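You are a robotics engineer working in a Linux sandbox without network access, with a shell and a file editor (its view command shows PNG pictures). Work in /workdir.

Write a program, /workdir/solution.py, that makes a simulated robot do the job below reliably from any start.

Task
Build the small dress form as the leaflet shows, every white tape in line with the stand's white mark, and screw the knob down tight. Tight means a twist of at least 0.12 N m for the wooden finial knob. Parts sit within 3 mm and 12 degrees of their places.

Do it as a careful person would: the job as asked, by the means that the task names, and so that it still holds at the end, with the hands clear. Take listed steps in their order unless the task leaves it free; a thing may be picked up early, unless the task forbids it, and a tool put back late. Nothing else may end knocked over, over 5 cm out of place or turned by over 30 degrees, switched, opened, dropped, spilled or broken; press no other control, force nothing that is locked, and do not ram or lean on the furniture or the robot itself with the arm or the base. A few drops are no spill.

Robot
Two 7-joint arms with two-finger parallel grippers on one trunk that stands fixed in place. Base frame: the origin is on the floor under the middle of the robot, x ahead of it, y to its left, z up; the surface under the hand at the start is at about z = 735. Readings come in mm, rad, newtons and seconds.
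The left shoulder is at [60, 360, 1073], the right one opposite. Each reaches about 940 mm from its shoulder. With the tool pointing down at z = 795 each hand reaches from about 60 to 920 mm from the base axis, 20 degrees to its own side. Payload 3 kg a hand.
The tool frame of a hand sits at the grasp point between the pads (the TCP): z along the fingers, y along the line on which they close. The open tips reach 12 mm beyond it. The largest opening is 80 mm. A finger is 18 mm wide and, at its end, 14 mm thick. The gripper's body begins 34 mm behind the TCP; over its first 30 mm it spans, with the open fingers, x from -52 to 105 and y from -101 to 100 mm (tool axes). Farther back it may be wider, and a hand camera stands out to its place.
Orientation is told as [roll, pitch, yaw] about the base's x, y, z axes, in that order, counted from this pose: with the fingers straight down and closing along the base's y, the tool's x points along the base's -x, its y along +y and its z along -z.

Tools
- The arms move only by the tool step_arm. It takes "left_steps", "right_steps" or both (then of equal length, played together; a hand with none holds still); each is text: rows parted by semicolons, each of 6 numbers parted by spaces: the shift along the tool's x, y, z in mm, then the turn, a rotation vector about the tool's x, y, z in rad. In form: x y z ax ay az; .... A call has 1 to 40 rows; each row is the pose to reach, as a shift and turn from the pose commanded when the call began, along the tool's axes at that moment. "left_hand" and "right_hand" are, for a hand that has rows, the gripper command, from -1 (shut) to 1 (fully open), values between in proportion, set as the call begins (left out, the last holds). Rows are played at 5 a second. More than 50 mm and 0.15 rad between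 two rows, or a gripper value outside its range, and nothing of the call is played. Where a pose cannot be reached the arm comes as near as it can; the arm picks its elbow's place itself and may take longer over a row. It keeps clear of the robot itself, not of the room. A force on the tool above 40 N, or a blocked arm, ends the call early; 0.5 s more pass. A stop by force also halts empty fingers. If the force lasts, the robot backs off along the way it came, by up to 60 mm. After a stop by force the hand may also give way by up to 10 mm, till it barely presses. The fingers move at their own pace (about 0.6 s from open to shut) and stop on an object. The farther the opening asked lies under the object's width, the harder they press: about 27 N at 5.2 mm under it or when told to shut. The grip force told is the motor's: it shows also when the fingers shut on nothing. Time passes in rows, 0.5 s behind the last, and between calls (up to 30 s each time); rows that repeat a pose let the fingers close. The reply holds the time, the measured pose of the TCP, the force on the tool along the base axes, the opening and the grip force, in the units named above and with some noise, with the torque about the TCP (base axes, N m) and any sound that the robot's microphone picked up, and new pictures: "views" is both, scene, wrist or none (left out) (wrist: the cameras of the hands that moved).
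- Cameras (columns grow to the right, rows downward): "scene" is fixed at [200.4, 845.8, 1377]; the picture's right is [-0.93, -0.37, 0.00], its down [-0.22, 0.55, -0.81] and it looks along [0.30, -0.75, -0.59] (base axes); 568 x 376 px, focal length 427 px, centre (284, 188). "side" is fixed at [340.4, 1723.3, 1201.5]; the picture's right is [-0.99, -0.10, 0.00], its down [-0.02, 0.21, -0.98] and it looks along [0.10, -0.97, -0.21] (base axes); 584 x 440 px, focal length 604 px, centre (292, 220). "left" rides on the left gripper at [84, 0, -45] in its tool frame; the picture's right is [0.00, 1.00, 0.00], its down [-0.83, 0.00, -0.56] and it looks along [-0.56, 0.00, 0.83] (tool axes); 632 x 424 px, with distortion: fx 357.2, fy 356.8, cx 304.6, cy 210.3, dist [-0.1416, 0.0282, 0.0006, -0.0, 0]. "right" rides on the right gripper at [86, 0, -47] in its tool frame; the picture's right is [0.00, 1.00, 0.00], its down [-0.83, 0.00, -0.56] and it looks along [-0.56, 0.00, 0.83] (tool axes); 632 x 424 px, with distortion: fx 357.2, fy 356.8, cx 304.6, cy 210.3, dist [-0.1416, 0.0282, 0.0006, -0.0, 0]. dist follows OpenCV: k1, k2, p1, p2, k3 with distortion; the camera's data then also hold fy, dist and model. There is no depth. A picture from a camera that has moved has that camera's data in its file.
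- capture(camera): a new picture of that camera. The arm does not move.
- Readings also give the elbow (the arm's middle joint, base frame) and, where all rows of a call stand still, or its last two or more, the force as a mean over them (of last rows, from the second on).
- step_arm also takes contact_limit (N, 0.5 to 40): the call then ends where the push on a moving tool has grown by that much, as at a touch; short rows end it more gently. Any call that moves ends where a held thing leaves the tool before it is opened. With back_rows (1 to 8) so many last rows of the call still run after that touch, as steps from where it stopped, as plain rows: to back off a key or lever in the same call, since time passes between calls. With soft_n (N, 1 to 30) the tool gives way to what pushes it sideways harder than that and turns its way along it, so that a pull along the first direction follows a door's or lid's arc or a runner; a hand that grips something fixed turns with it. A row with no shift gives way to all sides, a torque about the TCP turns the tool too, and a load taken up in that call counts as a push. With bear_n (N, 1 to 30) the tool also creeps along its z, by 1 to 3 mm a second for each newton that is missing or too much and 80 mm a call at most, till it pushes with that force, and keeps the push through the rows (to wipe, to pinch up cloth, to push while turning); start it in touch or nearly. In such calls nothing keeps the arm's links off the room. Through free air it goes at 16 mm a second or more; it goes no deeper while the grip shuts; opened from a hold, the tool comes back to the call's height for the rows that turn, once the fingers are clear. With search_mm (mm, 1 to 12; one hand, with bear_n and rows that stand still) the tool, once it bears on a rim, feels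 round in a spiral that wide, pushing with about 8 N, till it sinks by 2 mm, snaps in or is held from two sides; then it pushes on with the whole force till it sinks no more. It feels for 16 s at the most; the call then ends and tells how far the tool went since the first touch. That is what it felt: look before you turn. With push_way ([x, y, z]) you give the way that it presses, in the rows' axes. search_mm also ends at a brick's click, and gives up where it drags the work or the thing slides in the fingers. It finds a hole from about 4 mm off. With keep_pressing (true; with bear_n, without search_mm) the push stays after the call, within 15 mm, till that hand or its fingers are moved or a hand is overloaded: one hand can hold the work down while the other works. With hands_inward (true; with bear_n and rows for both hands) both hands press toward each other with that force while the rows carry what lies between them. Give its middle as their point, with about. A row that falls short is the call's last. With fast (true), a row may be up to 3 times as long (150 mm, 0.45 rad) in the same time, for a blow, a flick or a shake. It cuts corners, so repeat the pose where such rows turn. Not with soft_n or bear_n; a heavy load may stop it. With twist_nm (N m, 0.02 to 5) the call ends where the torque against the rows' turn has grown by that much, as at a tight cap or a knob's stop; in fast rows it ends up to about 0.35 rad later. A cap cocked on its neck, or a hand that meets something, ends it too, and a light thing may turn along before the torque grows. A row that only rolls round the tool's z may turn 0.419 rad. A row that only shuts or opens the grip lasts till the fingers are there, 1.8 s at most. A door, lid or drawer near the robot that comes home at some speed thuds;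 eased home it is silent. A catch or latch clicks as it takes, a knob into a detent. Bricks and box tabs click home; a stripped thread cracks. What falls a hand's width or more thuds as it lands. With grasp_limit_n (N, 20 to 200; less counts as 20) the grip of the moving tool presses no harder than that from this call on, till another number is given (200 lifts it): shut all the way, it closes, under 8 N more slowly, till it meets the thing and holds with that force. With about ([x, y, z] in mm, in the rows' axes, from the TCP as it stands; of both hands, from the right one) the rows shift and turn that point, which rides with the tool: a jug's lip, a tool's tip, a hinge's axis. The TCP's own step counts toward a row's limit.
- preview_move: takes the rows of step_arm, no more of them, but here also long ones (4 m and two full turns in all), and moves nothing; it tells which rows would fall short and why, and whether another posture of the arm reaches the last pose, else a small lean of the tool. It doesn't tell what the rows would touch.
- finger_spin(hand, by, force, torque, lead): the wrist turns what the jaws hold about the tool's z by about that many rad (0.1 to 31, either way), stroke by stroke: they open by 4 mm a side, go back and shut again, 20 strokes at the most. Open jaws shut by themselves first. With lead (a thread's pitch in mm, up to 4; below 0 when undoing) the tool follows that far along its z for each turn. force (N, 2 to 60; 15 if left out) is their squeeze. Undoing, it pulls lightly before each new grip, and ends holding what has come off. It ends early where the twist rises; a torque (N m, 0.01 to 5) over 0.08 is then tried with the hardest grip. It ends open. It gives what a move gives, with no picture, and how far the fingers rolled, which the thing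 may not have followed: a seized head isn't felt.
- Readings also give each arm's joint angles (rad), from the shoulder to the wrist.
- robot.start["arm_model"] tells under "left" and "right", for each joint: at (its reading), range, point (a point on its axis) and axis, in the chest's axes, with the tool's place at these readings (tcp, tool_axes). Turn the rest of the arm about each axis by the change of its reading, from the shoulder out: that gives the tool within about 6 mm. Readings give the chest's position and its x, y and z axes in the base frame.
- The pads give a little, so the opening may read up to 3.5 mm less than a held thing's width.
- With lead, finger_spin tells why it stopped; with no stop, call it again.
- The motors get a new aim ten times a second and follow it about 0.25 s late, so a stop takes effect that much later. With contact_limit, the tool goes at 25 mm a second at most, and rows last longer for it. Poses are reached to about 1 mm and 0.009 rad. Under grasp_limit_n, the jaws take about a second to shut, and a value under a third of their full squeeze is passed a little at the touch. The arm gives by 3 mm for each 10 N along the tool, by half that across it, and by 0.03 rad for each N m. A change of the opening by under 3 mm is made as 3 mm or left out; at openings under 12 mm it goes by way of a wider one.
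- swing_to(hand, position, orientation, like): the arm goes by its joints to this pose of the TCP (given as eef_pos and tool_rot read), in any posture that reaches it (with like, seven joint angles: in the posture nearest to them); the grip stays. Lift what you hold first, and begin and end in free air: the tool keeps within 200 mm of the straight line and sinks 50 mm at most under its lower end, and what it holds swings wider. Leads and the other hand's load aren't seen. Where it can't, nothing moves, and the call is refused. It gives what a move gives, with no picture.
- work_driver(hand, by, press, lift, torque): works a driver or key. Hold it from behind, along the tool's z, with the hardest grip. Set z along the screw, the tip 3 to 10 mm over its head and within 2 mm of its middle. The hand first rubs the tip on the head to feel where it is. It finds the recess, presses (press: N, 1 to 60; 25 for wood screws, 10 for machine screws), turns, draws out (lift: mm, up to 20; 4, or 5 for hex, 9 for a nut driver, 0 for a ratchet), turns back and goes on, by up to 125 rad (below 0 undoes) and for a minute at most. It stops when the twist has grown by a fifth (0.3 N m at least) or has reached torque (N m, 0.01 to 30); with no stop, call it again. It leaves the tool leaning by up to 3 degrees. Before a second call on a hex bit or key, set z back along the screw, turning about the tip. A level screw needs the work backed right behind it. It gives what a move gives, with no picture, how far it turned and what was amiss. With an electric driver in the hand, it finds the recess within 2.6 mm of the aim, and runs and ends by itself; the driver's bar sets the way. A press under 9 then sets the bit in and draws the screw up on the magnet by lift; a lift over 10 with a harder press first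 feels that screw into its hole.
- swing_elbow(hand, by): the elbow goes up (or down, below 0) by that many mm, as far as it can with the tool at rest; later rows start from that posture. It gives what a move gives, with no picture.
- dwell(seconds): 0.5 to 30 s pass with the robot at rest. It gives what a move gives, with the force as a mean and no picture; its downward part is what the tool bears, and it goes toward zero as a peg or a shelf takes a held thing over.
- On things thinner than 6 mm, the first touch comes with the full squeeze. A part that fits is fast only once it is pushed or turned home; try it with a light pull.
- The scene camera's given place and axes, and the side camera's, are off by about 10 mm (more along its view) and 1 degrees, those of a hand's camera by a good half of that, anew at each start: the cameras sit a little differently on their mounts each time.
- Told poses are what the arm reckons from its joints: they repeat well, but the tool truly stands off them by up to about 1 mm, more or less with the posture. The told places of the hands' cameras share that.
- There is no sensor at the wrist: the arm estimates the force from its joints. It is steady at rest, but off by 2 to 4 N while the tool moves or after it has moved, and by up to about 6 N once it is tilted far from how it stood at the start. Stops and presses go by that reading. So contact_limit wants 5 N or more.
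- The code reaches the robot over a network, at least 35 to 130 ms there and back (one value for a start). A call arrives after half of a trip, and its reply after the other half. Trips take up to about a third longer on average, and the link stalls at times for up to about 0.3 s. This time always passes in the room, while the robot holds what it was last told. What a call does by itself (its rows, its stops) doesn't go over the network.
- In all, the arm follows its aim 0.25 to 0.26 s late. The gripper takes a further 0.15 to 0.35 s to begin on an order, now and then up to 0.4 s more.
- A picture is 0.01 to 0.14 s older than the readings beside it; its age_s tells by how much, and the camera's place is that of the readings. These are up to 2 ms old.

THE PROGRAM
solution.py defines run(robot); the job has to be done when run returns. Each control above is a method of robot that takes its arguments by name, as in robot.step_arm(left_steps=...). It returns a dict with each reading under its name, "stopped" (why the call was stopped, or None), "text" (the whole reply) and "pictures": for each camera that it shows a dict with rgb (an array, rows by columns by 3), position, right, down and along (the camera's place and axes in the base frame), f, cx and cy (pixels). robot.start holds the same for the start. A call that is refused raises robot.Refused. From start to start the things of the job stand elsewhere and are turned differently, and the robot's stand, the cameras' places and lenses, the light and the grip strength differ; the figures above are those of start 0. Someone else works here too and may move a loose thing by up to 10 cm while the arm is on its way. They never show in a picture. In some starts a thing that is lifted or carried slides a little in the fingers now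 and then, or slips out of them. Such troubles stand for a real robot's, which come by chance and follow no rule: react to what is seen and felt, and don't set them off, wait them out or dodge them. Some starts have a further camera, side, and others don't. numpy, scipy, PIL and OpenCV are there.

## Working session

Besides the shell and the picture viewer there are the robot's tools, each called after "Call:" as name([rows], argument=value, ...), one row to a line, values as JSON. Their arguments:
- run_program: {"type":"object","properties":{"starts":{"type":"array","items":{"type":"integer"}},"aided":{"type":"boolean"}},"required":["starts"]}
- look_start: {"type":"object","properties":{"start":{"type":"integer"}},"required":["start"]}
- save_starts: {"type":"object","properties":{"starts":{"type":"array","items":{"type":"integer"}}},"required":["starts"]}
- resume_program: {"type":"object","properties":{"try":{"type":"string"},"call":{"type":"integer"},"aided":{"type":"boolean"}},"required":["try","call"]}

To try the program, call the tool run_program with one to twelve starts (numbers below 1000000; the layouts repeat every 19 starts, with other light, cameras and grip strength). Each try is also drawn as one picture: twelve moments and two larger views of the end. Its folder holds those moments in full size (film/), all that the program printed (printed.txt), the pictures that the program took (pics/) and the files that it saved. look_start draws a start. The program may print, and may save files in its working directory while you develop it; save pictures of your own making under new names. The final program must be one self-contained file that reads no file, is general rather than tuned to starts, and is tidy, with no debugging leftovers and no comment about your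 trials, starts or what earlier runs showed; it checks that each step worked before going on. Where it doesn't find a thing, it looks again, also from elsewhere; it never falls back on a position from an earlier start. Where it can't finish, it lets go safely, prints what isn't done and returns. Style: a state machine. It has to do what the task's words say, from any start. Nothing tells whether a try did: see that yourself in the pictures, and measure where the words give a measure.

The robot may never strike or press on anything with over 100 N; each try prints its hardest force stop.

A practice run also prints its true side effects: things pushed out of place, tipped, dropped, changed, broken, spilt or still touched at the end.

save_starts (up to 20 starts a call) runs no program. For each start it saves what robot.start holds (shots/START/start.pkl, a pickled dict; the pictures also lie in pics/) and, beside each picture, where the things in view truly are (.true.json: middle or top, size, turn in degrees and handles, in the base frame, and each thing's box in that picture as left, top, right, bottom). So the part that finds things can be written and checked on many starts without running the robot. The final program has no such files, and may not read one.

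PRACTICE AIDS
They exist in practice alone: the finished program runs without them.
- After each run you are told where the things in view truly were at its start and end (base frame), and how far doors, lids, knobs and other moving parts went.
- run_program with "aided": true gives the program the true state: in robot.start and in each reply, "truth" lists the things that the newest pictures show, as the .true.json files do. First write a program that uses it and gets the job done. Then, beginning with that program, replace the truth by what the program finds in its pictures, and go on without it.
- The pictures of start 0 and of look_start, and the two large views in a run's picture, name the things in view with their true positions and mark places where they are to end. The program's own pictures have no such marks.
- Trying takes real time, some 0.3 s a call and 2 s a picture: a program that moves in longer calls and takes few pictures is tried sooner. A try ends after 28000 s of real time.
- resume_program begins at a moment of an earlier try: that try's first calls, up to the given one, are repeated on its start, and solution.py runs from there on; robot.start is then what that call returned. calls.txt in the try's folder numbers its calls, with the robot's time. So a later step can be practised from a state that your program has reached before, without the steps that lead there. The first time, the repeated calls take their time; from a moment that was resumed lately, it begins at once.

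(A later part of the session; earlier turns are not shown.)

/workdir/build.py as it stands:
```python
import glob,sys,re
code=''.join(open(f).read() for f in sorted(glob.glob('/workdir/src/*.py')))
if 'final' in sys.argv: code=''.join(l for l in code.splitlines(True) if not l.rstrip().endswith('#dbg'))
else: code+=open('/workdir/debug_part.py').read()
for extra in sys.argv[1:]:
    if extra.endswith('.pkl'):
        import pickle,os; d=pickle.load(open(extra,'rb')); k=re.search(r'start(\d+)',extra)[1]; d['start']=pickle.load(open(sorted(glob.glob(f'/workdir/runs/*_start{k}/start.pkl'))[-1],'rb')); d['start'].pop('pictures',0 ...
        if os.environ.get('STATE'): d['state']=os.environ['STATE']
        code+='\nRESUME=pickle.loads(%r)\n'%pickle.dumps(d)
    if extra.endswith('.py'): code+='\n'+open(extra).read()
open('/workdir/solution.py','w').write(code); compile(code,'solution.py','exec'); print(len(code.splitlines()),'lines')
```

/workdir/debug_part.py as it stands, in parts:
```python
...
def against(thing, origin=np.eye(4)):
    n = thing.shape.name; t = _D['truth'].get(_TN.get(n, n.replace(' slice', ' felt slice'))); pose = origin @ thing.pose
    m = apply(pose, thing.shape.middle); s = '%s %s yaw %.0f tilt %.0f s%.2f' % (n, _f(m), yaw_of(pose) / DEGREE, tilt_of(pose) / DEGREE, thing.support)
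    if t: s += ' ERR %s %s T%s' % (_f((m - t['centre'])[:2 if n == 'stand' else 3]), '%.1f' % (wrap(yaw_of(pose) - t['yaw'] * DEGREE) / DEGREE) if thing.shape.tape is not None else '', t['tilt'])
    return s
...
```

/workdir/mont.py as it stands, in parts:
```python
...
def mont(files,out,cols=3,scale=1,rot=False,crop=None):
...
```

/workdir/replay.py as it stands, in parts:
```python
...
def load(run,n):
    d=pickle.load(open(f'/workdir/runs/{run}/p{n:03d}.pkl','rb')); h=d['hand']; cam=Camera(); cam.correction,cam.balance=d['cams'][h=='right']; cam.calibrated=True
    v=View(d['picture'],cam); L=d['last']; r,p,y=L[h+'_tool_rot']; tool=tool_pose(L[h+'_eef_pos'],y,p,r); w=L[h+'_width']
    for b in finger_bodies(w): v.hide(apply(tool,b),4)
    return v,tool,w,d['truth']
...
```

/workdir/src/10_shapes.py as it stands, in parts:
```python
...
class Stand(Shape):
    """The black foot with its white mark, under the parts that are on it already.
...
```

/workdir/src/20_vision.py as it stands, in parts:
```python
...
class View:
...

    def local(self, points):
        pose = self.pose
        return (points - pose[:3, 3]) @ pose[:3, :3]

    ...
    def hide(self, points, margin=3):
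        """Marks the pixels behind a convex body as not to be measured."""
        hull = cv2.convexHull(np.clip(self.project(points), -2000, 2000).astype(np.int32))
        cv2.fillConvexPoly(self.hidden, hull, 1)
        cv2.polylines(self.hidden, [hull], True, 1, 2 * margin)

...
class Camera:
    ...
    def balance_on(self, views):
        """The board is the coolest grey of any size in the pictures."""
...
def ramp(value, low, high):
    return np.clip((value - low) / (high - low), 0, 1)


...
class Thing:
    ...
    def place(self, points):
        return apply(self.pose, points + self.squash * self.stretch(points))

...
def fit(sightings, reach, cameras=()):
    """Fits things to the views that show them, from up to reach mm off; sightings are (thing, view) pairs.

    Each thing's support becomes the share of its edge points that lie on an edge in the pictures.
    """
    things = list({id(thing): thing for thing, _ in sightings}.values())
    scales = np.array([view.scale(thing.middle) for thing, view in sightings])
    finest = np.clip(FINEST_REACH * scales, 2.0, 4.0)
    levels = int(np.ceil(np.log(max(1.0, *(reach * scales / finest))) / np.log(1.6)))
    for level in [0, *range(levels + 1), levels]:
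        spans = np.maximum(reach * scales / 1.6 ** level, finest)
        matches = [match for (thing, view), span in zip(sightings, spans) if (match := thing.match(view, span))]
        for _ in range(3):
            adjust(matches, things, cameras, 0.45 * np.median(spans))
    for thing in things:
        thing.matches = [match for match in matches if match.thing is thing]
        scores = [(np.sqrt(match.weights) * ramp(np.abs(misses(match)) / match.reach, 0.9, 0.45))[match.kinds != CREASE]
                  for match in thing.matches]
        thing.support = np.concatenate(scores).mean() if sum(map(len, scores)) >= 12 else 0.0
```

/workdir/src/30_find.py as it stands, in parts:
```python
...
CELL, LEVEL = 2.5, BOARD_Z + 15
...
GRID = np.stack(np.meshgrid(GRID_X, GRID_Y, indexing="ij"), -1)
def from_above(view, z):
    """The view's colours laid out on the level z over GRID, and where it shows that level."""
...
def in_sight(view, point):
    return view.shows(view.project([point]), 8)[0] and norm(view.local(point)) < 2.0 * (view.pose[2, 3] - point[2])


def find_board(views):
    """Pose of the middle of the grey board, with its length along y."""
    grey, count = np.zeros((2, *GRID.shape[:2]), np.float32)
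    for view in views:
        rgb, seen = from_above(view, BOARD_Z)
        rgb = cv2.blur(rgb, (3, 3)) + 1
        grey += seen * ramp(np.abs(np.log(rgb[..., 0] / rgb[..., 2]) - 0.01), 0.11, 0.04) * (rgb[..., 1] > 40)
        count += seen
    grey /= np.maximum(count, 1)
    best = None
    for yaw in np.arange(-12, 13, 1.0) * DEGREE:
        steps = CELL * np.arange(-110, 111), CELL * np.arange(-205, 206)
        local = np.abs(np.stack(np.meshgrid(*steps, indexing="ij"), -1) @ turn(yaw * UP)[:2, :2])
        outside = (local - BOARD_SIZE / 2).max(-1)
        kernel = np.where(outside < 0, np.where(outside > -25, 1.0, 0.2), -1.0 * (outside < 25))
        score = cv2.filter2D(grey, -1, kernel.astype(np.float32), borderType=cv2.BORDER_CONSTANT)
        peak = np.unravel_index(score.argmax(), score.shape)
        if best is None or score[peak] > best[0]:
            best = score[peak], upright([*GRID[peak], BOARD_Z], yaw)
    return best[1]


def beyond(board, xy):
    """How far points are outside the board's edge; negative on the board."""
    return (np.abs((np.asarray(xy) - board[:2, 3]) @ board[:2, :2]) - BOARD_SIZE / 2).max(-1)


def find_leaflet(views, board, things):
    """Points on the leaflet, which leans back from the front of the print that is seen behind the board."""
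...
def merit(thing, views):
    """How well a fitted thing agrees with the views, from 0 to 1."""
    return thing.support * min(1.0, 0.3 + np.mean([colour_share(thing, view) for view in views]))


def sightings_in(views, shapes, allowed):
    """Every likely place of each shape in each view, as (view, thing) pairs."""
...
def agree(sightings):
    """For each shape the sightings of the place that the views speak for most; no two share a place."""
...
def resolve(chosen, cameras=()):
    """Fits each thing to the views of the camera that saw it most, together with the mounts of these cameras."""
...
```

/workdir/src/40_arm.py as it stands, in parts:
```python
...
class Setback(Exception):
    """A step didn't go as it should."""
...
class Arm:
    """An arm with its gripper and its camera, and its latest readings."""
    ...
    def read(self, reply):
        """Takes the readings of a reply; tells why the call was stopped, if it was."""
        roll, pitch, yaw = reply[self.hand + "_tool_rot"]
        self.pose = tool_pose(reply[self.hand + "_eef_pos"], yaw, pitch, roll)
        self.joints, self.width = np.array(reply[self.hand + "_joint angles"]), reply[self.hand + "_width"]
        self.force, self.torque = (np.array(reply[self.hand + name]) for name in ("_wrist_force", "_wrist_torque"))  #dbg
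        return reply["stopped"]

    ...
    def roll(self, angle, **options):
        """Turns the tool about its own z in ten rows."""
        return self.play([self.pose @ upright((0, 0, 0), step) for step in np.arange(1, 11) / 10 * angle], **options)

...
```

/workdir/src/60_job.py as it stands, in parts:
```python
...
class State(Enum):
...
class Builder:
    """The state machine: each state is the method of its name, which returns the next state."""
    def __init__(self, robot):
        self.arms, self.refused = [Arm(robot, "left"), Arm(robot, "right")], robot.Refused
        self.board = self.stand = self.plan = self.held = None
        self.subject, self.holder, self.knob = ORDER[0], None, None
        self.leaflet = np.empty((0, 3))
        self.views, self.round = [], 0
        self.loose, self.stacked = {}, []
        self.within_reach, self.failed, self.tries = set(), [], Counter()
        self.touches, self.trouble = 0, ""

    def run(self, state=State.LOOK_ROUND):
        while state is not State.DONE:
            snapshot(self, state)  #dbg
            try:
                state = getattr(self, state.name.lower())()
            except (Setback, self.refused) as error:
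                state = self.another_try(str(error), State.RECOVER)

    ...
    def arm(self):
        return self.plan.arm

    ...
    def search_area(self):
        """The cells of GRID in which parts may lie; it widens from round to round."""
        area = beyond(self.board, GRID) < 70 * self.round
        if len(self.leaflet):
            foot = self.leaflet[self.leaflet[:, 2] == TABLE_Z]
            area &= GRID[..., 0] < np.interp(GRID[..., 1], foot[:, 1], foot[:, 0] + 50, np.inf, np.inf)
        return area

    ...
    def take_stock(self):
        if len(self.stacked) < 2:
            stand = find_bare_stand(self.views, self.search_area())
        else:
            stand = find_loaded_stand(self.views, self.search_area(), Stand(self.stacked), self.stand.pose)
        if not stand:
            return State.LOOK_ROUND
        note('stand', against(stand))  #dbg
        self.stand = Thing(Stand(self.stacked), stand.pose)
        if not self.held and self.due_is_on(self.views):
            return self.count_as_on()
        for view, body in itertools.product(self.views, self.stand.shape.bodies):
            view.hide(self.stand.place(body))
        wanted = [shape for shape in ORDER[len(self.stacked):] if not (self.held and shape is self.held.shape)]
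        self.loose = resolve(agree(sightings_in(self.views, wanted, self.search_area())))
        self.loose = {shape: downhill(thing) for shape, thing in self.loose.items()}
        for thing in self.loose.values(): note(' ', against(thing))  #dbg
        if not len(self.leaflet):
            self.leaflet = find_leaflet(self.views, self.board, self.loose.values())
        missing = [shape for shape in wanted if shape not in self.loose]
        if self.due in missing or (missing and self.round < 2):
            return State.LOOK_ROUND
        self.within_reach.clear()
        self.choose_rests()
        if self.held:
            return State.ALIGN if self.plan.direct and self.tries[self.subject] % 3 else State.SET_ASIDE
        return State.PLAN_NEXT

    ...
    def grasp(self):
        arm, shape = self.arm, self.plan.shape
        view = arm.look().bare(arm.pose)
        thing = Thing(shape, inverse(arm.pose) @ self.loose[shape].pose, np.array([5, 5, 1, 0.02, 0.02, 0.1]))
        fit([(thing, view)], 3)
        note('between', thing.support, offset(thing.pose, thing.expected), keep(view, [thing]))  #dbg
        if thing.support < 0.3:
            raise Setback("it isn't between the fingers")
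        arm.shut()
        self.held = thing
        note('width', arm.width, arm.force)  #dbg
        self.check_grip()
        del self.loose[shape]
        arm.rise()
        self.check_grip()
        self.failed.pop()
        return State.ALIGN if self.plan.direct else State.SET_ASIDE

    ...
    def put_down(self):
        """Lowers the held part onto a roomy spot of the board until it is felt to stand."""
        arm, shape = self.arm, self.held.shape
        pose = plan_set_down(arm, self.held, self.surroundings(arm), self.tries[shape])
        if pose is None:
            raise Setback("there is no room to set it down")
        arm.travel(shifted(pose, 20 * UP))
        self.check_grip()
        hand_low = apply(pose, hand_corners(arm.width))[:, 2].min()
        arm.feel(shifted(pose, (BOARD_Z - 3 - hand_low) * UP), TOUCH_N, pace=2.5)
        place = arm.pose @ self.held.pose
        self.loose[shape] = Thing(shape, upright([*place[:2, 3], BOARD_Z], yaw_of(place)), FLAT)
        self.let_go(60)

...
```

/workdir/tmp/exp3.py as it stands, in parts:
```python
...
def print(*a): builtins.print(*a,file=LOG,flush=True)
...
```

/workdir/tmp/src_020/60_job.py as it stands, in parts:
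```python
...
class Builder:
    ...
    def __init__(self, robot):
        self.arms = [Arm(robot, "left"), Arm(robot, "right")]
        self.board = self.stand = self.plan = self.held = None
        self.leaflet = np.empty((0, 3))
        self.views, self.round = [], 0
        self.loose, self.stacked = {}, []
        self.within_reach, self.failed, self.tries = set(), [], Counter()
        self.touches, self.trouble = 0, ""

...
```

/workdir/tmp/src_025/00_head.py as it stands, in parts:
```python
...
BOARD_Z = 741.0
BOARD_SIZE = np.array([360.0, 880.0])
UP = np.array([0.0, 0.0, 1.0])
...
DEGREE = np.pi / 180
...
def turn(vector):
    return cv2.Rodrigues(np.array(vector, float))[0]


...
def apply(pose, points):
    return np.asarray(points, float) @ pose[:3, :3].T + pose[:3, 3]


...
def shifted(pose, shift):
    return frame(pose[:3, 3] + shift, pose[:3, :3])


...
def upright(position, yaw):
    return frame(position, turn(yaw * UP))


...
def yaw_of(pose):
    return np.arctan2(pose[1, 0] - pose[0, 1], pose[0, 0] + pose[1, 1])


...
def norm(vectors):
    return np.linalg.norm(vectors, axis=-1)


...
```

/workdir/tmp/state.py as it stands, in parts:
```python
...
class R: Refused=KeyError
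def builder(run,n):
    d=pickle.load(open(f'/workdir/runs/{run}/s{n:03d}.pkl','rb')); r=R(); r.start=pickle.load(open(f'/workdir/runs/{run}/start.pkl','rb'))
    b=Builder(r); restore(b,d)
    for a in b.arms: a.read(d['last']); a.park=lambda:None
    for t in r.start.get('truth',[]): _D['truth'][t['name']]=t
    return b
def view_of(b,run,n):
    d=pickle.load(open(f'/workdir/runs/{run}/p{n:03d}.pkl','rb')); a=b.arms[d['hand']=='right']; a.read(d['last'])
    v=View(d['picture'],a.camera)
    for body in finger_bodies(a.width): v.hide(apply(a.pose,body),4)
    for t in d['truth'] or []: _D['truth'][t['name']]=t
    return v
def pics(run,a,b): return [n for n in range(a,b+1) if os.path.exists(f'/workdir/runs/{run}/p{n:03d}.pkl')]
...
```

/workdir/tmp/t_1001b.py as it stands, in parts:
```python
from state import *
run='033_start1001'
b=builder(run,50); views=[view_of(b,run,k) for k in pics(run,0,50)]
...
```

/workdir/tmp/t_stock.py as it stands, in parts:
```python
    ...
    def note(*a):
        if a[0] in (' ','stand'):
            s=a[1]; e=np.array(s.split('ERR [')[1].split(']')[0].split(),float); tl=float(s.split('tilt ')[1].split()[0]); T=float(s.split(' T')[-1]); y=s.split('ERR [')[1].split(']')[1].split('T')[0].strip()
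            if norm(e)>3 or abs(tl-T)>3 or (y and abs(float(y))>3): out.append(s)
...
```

View /workdir/tmp/o.png

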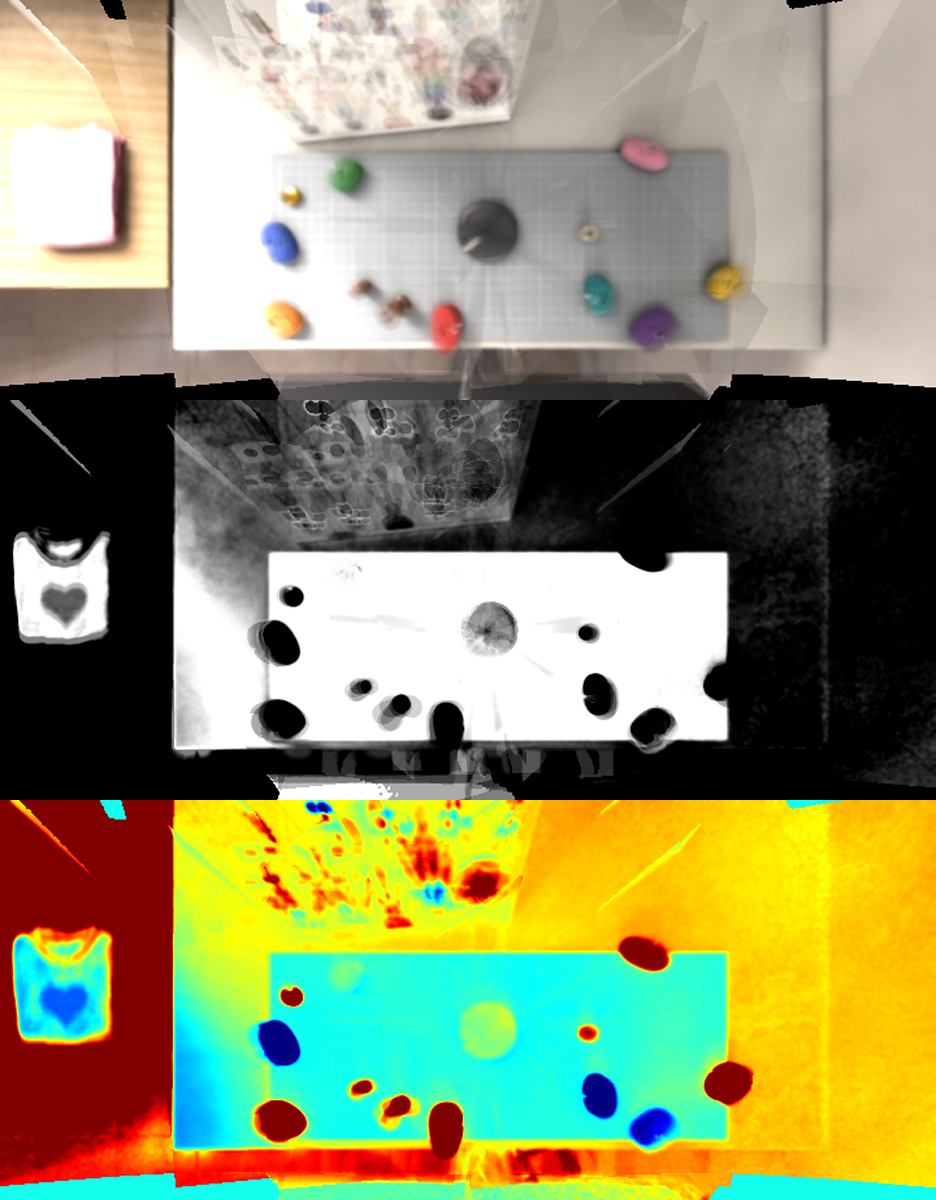

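View /workdir/tmp/o2.png

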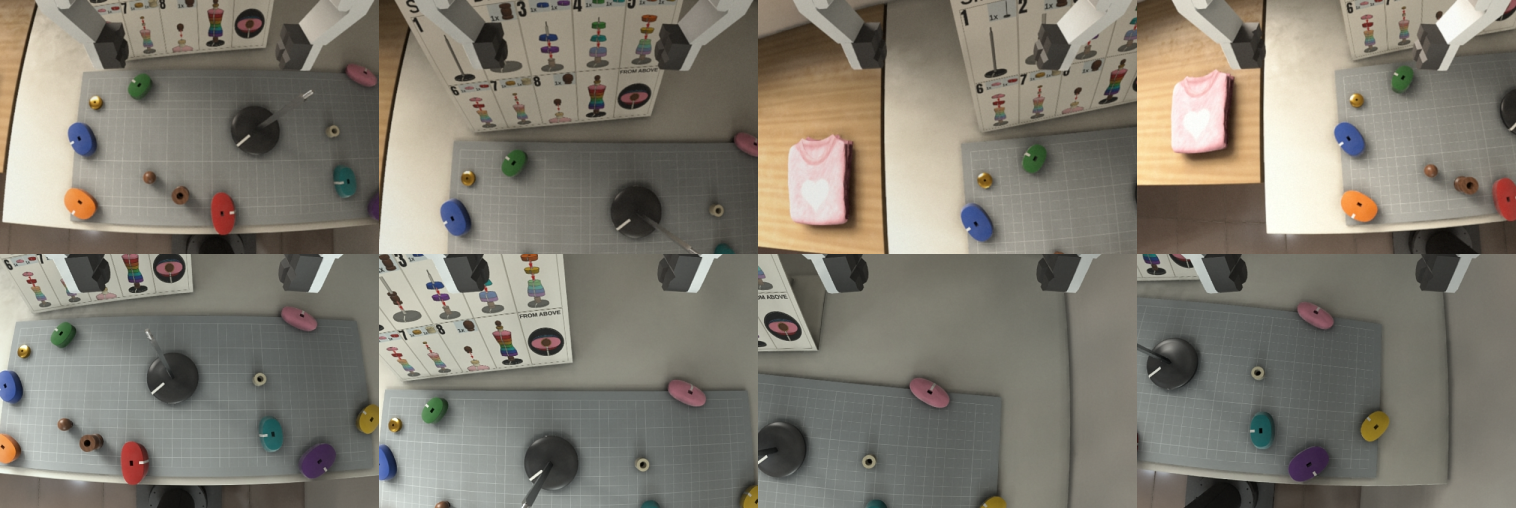

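```bash
cd /workdir/tmp && export OMP_NUM_THREADS=1 OPENBLAS_NUM_THREADS=1; cat > t_1001c.py <<'EOF'
from state import *
run='033_start1001'
b=builder(run,100); b.round=2
views=[]
for k in pics(run,72,100):
    v=view_of(b,run,k)
    if v.camera is b.arm.camera: v.hide(apply(b.arm.pose,b.held.hull),6)
    views.append(v)
S=sightings_in(views,[Stand()],b.search_area())
for v,t in S: print(views.index(v),against(t),merit(t,[v]),in_sight(v,t.middle))
ch=agree(S)
for best,g in ch.values(): print(against(best),len(g))
r=resolve(ch)
for t in r.values(): print(against(t),[in_sight(v,t.middle) for v in views])
mont([np.where(v.hidden[...,None]>0,v.rgb//2,v.rgb)[...,::-1] for v in views],'/workdir/tmp/o2.png',cols=4,scale=.6,rot=True)
EOF
timeout 500 python t_1001c.py
```

```text
0 stand [504.0 -40.1 750.0] yaw -140 tilt 0 s0.84 ERR [-0.0 -0.1] 0.5 T0 0.8353072338957831 True
1 stand [510.9 -37.9 750.0] yaw -132 tilt 0 s0.62 ERR [6.9 2.1] 9.4 T0 0.6227716247540865 True
4 stand [504.5 -39.2 750.0] yaw -141 tilt 0 s0.87 ERR [0.5 0.8] 0.5 T0 0.8704438154215012 True
5 stand [510.0 -40.2 750.0] yaw -136 tilt 0 s0.57 ERR [6.0 -0.2] 5.5 T0 0.5690978449332718 True
6 stand [509.4 -43.0 750.0] yaw -139 tilt 0 s0.68 ERR [5.4 -3.0] 2.1 T0 0.6777074201760199 True
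7 stand [504.7 -38.6 750.0] yaw -141 tilt 0 s0.89 ERR [0.7 1.4] 0.2 T0 0.8928632041608505 True
stand [504.7 -38.6 750.0] yaw -141 tilt 0 s0.89 ERR [0.7 1.4] 0.2 T0 6
stand [504.4 -39.1 750.0] yaw -141 tilt 0 s0.84 ERR [0.4 0.9] 0.4 T0 [np.True_, np.True_, np.False_, np.False_, np.True_, np.True_, np.True_, np.True_, np.False_, np.False_, np.False_, np.False_]
```

View /workdir/tmp/o2.png

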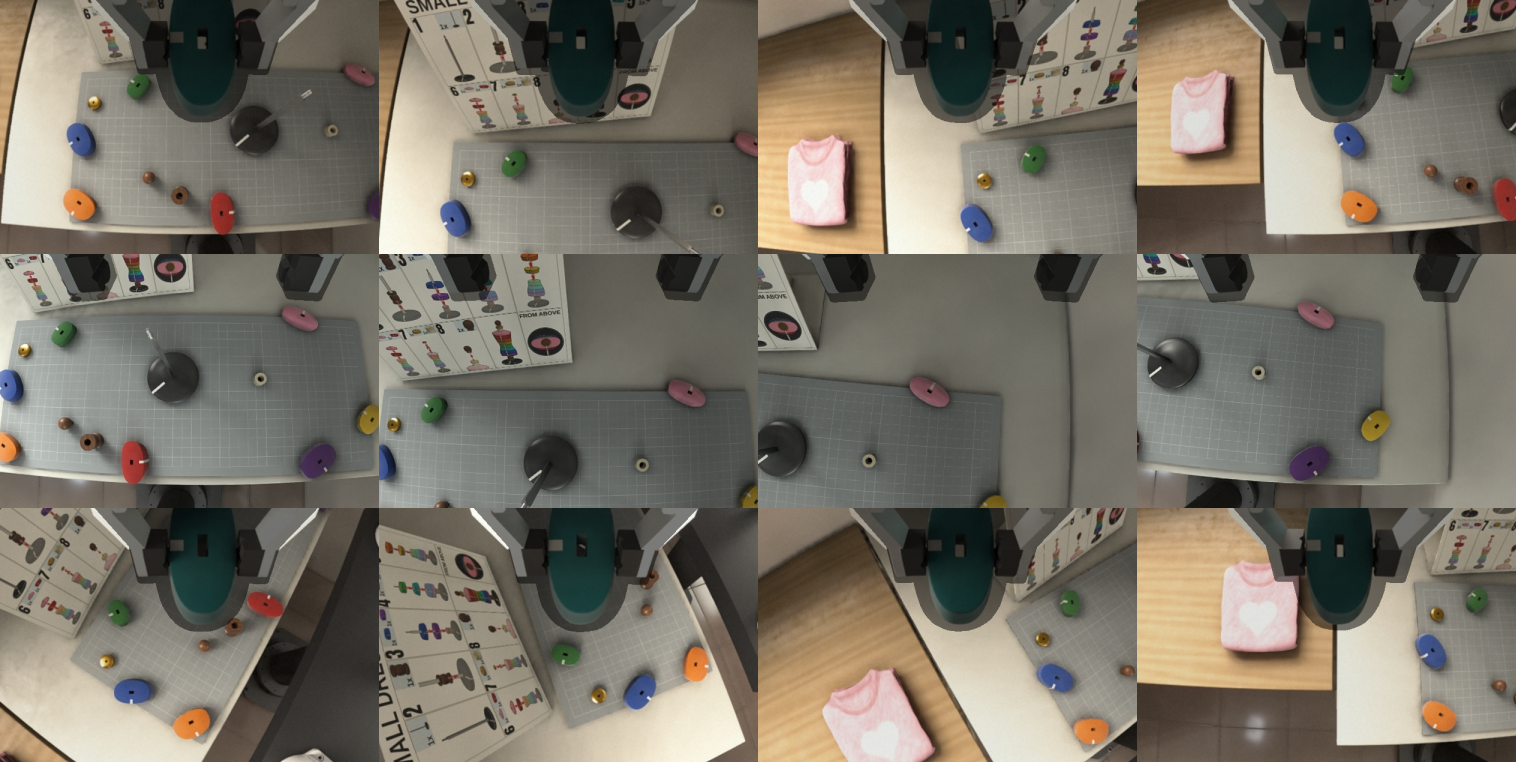

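```bash
cd /workdir/tmp && export OMP_NUM_THREADS=1 OPENBLAS_NUM_THREADS=1; cat > mk_boards.py <<'EOF'
from state import *
import re
seen=set(); out=[]
for d in sorted(glob.glob('/workdir/runs/0*_start*'),reverse=True):
    run=d.split('/')[-1]; k=int(run.split('start')[1])
    if k in seen or not os.path.exists(d+'/log.txt') or not os.path.exists(d+'/start.pkl'): continue
    L=[l for l in open(d+'/log.txt') if 'CALIBRATE' in l]
    if not L: continue
    n=int(L[0].split()[0]); P=pics(run,0,n)
    if len(P)!=8: continue
    T={}
    for p in P:
        for t in pickle.load(open(f'{d}/p{p:03d}.pkl','rb'))['truth'] or []: T[t['name']]=t
    if 'dress form project board' not in T: continue
    seen.add(k); out.append((run,n,P,T['dress form project board']))
pickle.dump(out,open('/workdir/tmp/boards.pkl','wb')); print(len(out),sorted(seen))
EOF
timeout 500 python mk_boards.py
```

```text
37 [0, 1, 2, 3, 4, 5, 6, 7, 8, 9, 10, 11, 12, 13, 14, 15, 16, 17, 18, 19, 20, 21, 22, 23, 24, 25, 26, 27, 28, 29, 30, 31, 32, 33, 36, 43, 1001]
```

```bash
cd /workdir/tmp && export OMP_NUM_THREADS=1 OPENBLAS_NUM_THREADS=1; cat > t_board.py <<'EOF'
from state import *
import time
def find_board2(views, TONE=(3,0,-2), CL=0.2):
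    slopes, counts = np.zeros((2, 2, *GRID.shape[:2]), np.float32)
    for view in views:
        rgb, seen = from_above(view, BOARD_Z)
        tone = cv2.blur(np.log(rgb + 8) @ np.float32(TONE), (3, 3))
        for axis in range(2):
            both = np.roll(seen, -3, axis) & np.roll(seen, 3, axis)
            slopes[axis] += both * np.clip(np.roll(tone, -3, axis) - np.roll(tone, 3, axis), -CL, CL)
            counts[axis] += both
    slopes /= np.maximum(counts, 1)
    res=[]
    cells = np.stack(np.meshgrid(CELL * np.arange(-110, 111), CELL * np.arange(-205, 206), indexing="ij"), -1)
    for yaw in np.arange(-12, 13, 1.0) * DEGREE:
        outside = ramp((np.abs(cells @ turn(yaw * UP)[:2, :2]) - BOARD_SIZE / 2).max(-1), -5, 5).astype(np.float32)
        res.append(sum(cv2.filter2D(slope, -1, side, borderType=cv2.BORDER_CONSTANT) for slope, side in zip(slopes, np.gradient(outside))))
    res=np.array(res); k=np.unravel_index(res.argmax(),res.shape); top=res.max(0); second=top[norm(GRID-GRID[k[1:]])>40].max()
    return upright([*GRID[k[1:]], BOARD_Z], (k[0]-12)*DEGREE), res.max(), second/res.max()
for run,n,P,t in pickle.load(open('/workdir/tmp/boards.pkl','rb')):
    r=R(); r.start=pickle.load(open(f'/workdir/runs/{run}/start.pkl','rb')); b=Builder(r)
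    views=[view_of(b,run,k) for k in P]
    for a in b.arms: a.camera.balance_on([v for v in views if v.camera is a.camera])
    t0=time.time(); o=find_board(views); t1=time.time(); p,s,m=find_board2(views); t2=time.time()
    e=lambda p:'%4.0f %4.0f %3.0f'%(*(p[:2,3]-t['centre'][:2]),yaw_of(p)/DEGREE-t['yaw']-90)
    print('%-14s old'%run,e(o),' new',e(p),'score %.0f second %.2f  %.1f %.1fs'%(s,m,t1-t0,t2-t1),flush=True)
EOF
timeout 550 python t_board.py
```

```text
033_start1001  old    2   -8   1  new    5   -5   1 score 120 second 0.82  0.6 0.7s
031_start43    old   -5   -4  -1  new    2   -4   0 score 150 second 0.69  0.5 0.7s
031_start36    old   -2   -2   1  new    1   -9   0 score 175 second 0.74  0.5 0.7s
031_start32    old    0    2  -1  new    2    2   0 score 131 second 0.78  0.5 0.7s
031_start30    old    2   -1   0  new    5    2   0 score 154 second 0.79  0.5 0.7s
031_start27    old   -6   -2   1  new   -4    0   0 score 166 second 0.77  0.5 0.7s
031_start25    old    2   -4   1  new    2   -4   0 score 178 second 0.73  0.5 0.6s
031_start21    old    2  -10   1  new    2   -8   0 score 157 second 0.72  0.5 0.7s
031_start19    old   -2    0   0  new    0    0   0 score 178 second 0.67  0.5 0.6s
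030_start33    old   -5    8   1  new   -2   -2   0 score 165 second 0.73  0.5 0.6s
030_start31    old   -7    0  -1  new   -4   -4   0 score 175 second 0.70  0.5 0.6s
030_start29    old   -0    5   1  new    4    5   0 score 152 second 0.81  0.5 0.7s
030_start28    old   -5   -2   1  new    0   -5   0 score 157 second 0.65  0.5 0.7s
030_start24    old   -2   -4   1  new    0   -4   0 score 151 second 0.81  0.5 0.6s
030_start22    old   -6   -8  -1  new   -3   -8   0 score 160 second 0.71  0.5 0.6s
030_start20    old    5   -5  -1  new    8   -8   0 score 162 second 0.74  0.5 0.6s
029_start26    old   -4    4  -1  new   -4    4  -1 score 164 second 0.71  0.5 0.6s
029_start23    old    0    0  -1  new    2   -2   0 score 150 second 0.70  0.5 0.6s
029_start18    old   -8   -2   1  new   -5   -5   0 score 149 second 0.70  0.5 0.6s
029_start17    old   -4   -4   1  new   -2   -4   0 score 160 second 0.72  0.5 0.6s
029_start16    old    0    8  -1  new    0    5  -1 score 145 second 0.74  0.5 0.6s
029_start15    old   -4    4   0  new   -2    2  -1 score 145 second 0.86  0.4 0.6s
029_start14    old   -2  -10   1  new    2  -10   0 score 148 second 0.82  0.5 0.6s
025_start9     old   -5    2  -1  new    5    2   0 score 109 second 0.76  0.5 0.6s
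025_start7     old  -10   -2  -1  new   -7   -2   0 score 167 second 0.74  0.5 0.6s
025_start5     old   -5   -7   1  new   -2   -4   0 score 151 second 0.75  0.5 0.6s
025_start4     old    0   -5   1  new    0   -5   0 score 161 second 0.68  0.5 0.6s
025_start2     old    0   -8  -1  new    0   -8   0 score 147 second 0.72  0.4 0.6s
025_start12    old   -4   -7   1  new   -2   -7   0 score 177 second 0.70  0.4 0.6s
025_start0     old    3    0   0  new    6   -5  -1 score 171 second 0.68  0.5 0.6s
023_start8     old   -1    8   1  new    4    5   0 score 162 second 0.79  0.4 0.6s
023_start6     old   -3   -4  -1  new   -3   -7   0 score 185 second 0.73  0.4 0.6s
023_start3     old    2   -1   1  new    4   -6   1 score 141 second 0.71  0.4 0.6s
023_start13    old    5    5   1  new    8    5   0 score 143 second 0.79  0.4 0.6s
023_start11    old   -8   -2   0  new   -8   -2   0 score 162 second 0.72  0.4 0.6s
023_start10    old   -3   -8   1  new   -0   -2   0 score 140 second 0.82  0.4 0.6s
023_start1     old   -8    2   1  new   -2    0   0 score 140 second 0.75  0.4 0.6s
```

```bash
cd /workdir && python - <<'EOF'
p='src/30_find.py'; s=open(p).read()
a=s.index('def find_board(views):'); b=s.index('def beyond(')
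s=s[:a]+'''def board_cues(view):
    """Over GRID, how much lighter and warmer it gets along x and y and how grey it is; nan where it isn't seen."""
    rgb, seen = from_above(view, BOARD_Z)
    red, _, blue = np.where(seen, np.log(cv2.blur(rgb, (3, 3)) + 8).transpose(2, 0, 1), np.nan)
    tone = 3 * red - 2 * blue
    rises = [np.clip(np.roll(tone, -3, axis) - np.roll(tone, 3, axis), -0.2, 0.2) for axis in range(2)]
    return [*rises, ramp(np.abs(red - blue - 0.01), 0.1, 0.04)]


def find_board(views):
    """Pose of the middle of the board, with its length along y; it is grey, and darker than the table round it."""
    cues = np.ma.masked_invalid([board_cues(view) for view in views]).mean(0).filled(0)
    cells = CELL * np.mgrid[-110:111, -205:206].transpose(1, 2, 0)
    best = None
    for yaw in np.arange(-12, 13) * DEGREE:
        inside = ramp(beyond(upright((0, 0, 0), yaw), cells), 5, -5)
        score = sum(cv2.filter2D(cue, -1, kernel, borderType=cv2.BORDER_CONSTANT)
                    for cue, kernel in zip(cues, [*np.gradient(-inside), 0.003 * inside]))
        peak = np.unravel_index(score.argmax(), score.shape)
        if best is None or score[peak] > best[0]:
            best = score[peak], upright([*GRID[peak], BOARD_Z], yaw)
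    return best[1]


'''+s[b:]
open(p,'w').write(s)

p='src/20_vision.py'; s=open(p).read()
s=s.replace('''    def local(self, points):
        pose = self.pose
''','''    def without(self, bodies):
        """The same picture with some convex bodies hidden as well."""
        view = copy.copy(self)
        view.hidden = self.hidden.copy()
        for body in bodies:
            view.hide(body)
        return view

    def local(self, points):
        pose = self.pose
''')
s=s.replace('''    things = list({id(thing): thing for thing, _ in sightings}.values())
''','''    if not sightings:
        return
    things = list({id(thing): thing for thing, _ in sightings}.values())
''')
open(p,'w').write(s)

p='src/60_job.py'; s=open(p).read()
s=s.replace('''        for view, body in itertools.product(self.views, self.stand.shape.bodies):
            view.hide(self.stand.place(body))
''','''        views = [view.without(map(self.stand.place, self.stand.shape.bodies)) for view in self.views]
''')
s=s.replace("self.loose = resolve(agree(sightings_in(self.views, wanted, self.search_area())))","self.loose = resolve(agree(sightings_in(views, wanted, self.search_area())))")
s=s.replace("self.leaflet = find_leaflet(self.views, self.board, self.loose.values())","self.leaflet = find_leaflet(views, self.board, self.loose.values())")
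open(p,'w').write(s)
EOF
cd tmp; export OMP_NUM_THREADS=1 OPENBLAS_NUM_THREADS=1; cat > t_board.py <<'EOF'
from state import *
import time
for run,n,P,t in pickle.load(open('/workdir/tmp/boards.pkl','rb')):
    r=R(); r.start=pickle.load(open(f'/workdir/runs/{run}/start.pkl','rb')); b=Builder(r)
    views=[view_of(b,run,k) for k in P]
    for a in b.arms: a.camera.balance_on([v for v in views if v.camera is a.camera])
    t0=time.time(); o=find_board(views); t1=time.time()
    n=int([l for l in open(f'/workdir/runs/{run}/log.txt') if 'TAKE_STOCK' in l][0].split()[0])
    d=pickle.load(open(f'/workdir/runs/{run}/s{n:03d}.pkl','rb'))
    for a,e in zip(b.arms,d['arms']): a.camera.correction=e[0]
    p=find_board([view_of(b,run,k) for k in pics(run,0,n)])
    e=lambda p:'%3.0f %3.0f %2.0f'%(*(p[:2,3]-t['centre'][:2]),yaw_of(p)/DEGREE-t['yaw']-90)
    print(run[9:],e(o),'|',e(p),'%.1fs'%(t1-t0),end=';  ',flush=True)
EOF
timeout 550 python t_board.py
```

```text
1001   5  -5  1 |   0   0  0 0.9s;  43   0  -4  0 |   2  -2  0 0.8s;  36   1  -9  0 |  -2  -2  0 0.9s;  32   2   2  0 |   0   0  0 0.9s;  30   5   2  0 |   2   2  1 0.9s;  27  -4   0  0 |   2   0  0 0.9s;  25   2  -4  0 |  -0   0  0 0.9s;  21   2  -8  0 |   0  -2  0 0.8s;  19   0   0  0 |   0   0  0 0.9s;  33  -2  -2  0 |   0  -2  0 0.9s;  31  -4  -4  0 |   0  -2  0 1.0s;  29   4   5  0 |   2   2  0 1.1s;  28   0  -5  0 |   2  -2  0 1.0s;  24   0  -4  0 |   2  -2  0 1.1s;  22  -3  -8  0 |  -0  -2  0 1.1s;  20   8  -8  0 |   0   0  0 1.1s;  26  -4   4 -1 |  -2  -2  0 1.0s;  23   2  -2  0 |   2   0  0 1.0s;  18  -5  -5  0 |   0   0  0 1.0s;  17  -2  -4  0 |  -2  -2  0 1.0s;  16   0   5 -1 |   2   2  0 1.0s;  15  -2   2 -1 |   0   2  0 1.1s;  14   2  -8  0 |   0  -2  0 1.1s;  9   5   2  0 |   2  -2  0 1.0s;  7  -7  -2  0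 |   0   1  0 1.0s;  5  -2  -4  0 |   0  -2  0 1.0s;  4   0  -5  0 |   0   0  0 1.0s;  2   0  -8  0 |   0  -2  0 1.0s;  12  -2  -7  0 |   0  -2  0 1.1s;  0   6  -5 -1 |   0  -2  0 1.0s;  8   4   5  0 |   4   0  0 1.0s;  6  -3  -7  0 |   2   0  0 1.0s;  3   4  -6  1 |   2  -4  0 1.0s;  13   8   5  0 |   2   0  0 1.1s;  11  -8  -2  0 |   0   0  1 1.3s;  10  -0  -2  0 |  -0   0  0 1.4s;  1  -2   0  0 |   2   0  0 1.3s;  
```

```bash
cd /workdir && python - <<'EOF'
p='src/60_job.py'; s=open(p).read()
s=s.replace('''        self.arms, self.refused = [Arm(robot, "left"), Arm(robot, "right")], robot.Refused
        self.board = self.stand = self.plan = self.held = None
''','''        self.arms = [Arm(robot, "left"), Arm(robot, "right")]
        self.board = self.stand = self.plan = self.held = self.taken_at = None
''')
s=s.replace('''    def run(self, state=State.LOOK_ROUND):
        while''','''    def run(self, state=State.LOOK_ROUND):
        """Whatever breaks a state off, be it a setback or a refused call, must not leave the hands in the work."""
        while''')
s=s.replace('''            except (Setback, self.refused) as error:
                state = self.another_try''','''            except Exception as error:
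                if not isinstance(error, Setback): import traceback; print(traceback.format_exc())  #dbg
                state = self.another_try''')
s=s.replace('''        except (Setback, self.refused) as error:
            print(f"Couldn't''','''        except Exception as error:
            print(f"Couldn't''')
s=s.replace('''        self.held = thing
        note('width\'''','''        self.held, self.taken_at = thing, arm.pose
        note('width\'''')
s=s.replace('''        """Lowers the held part onto a roomy spot of the board until it is felt to stand."""''','''        """Lowers the held part onto a roomy spot of the board, or else where it was, until it is felt to stand."""''')
s=s.replace('''            raise Setback("there is no room to set it down")
''','''            pose = shifted(self.taken_at, 5 * UP)
''')
open(p,'w').write(s)
EOF
python build.py
```

```text
1821 lines
```

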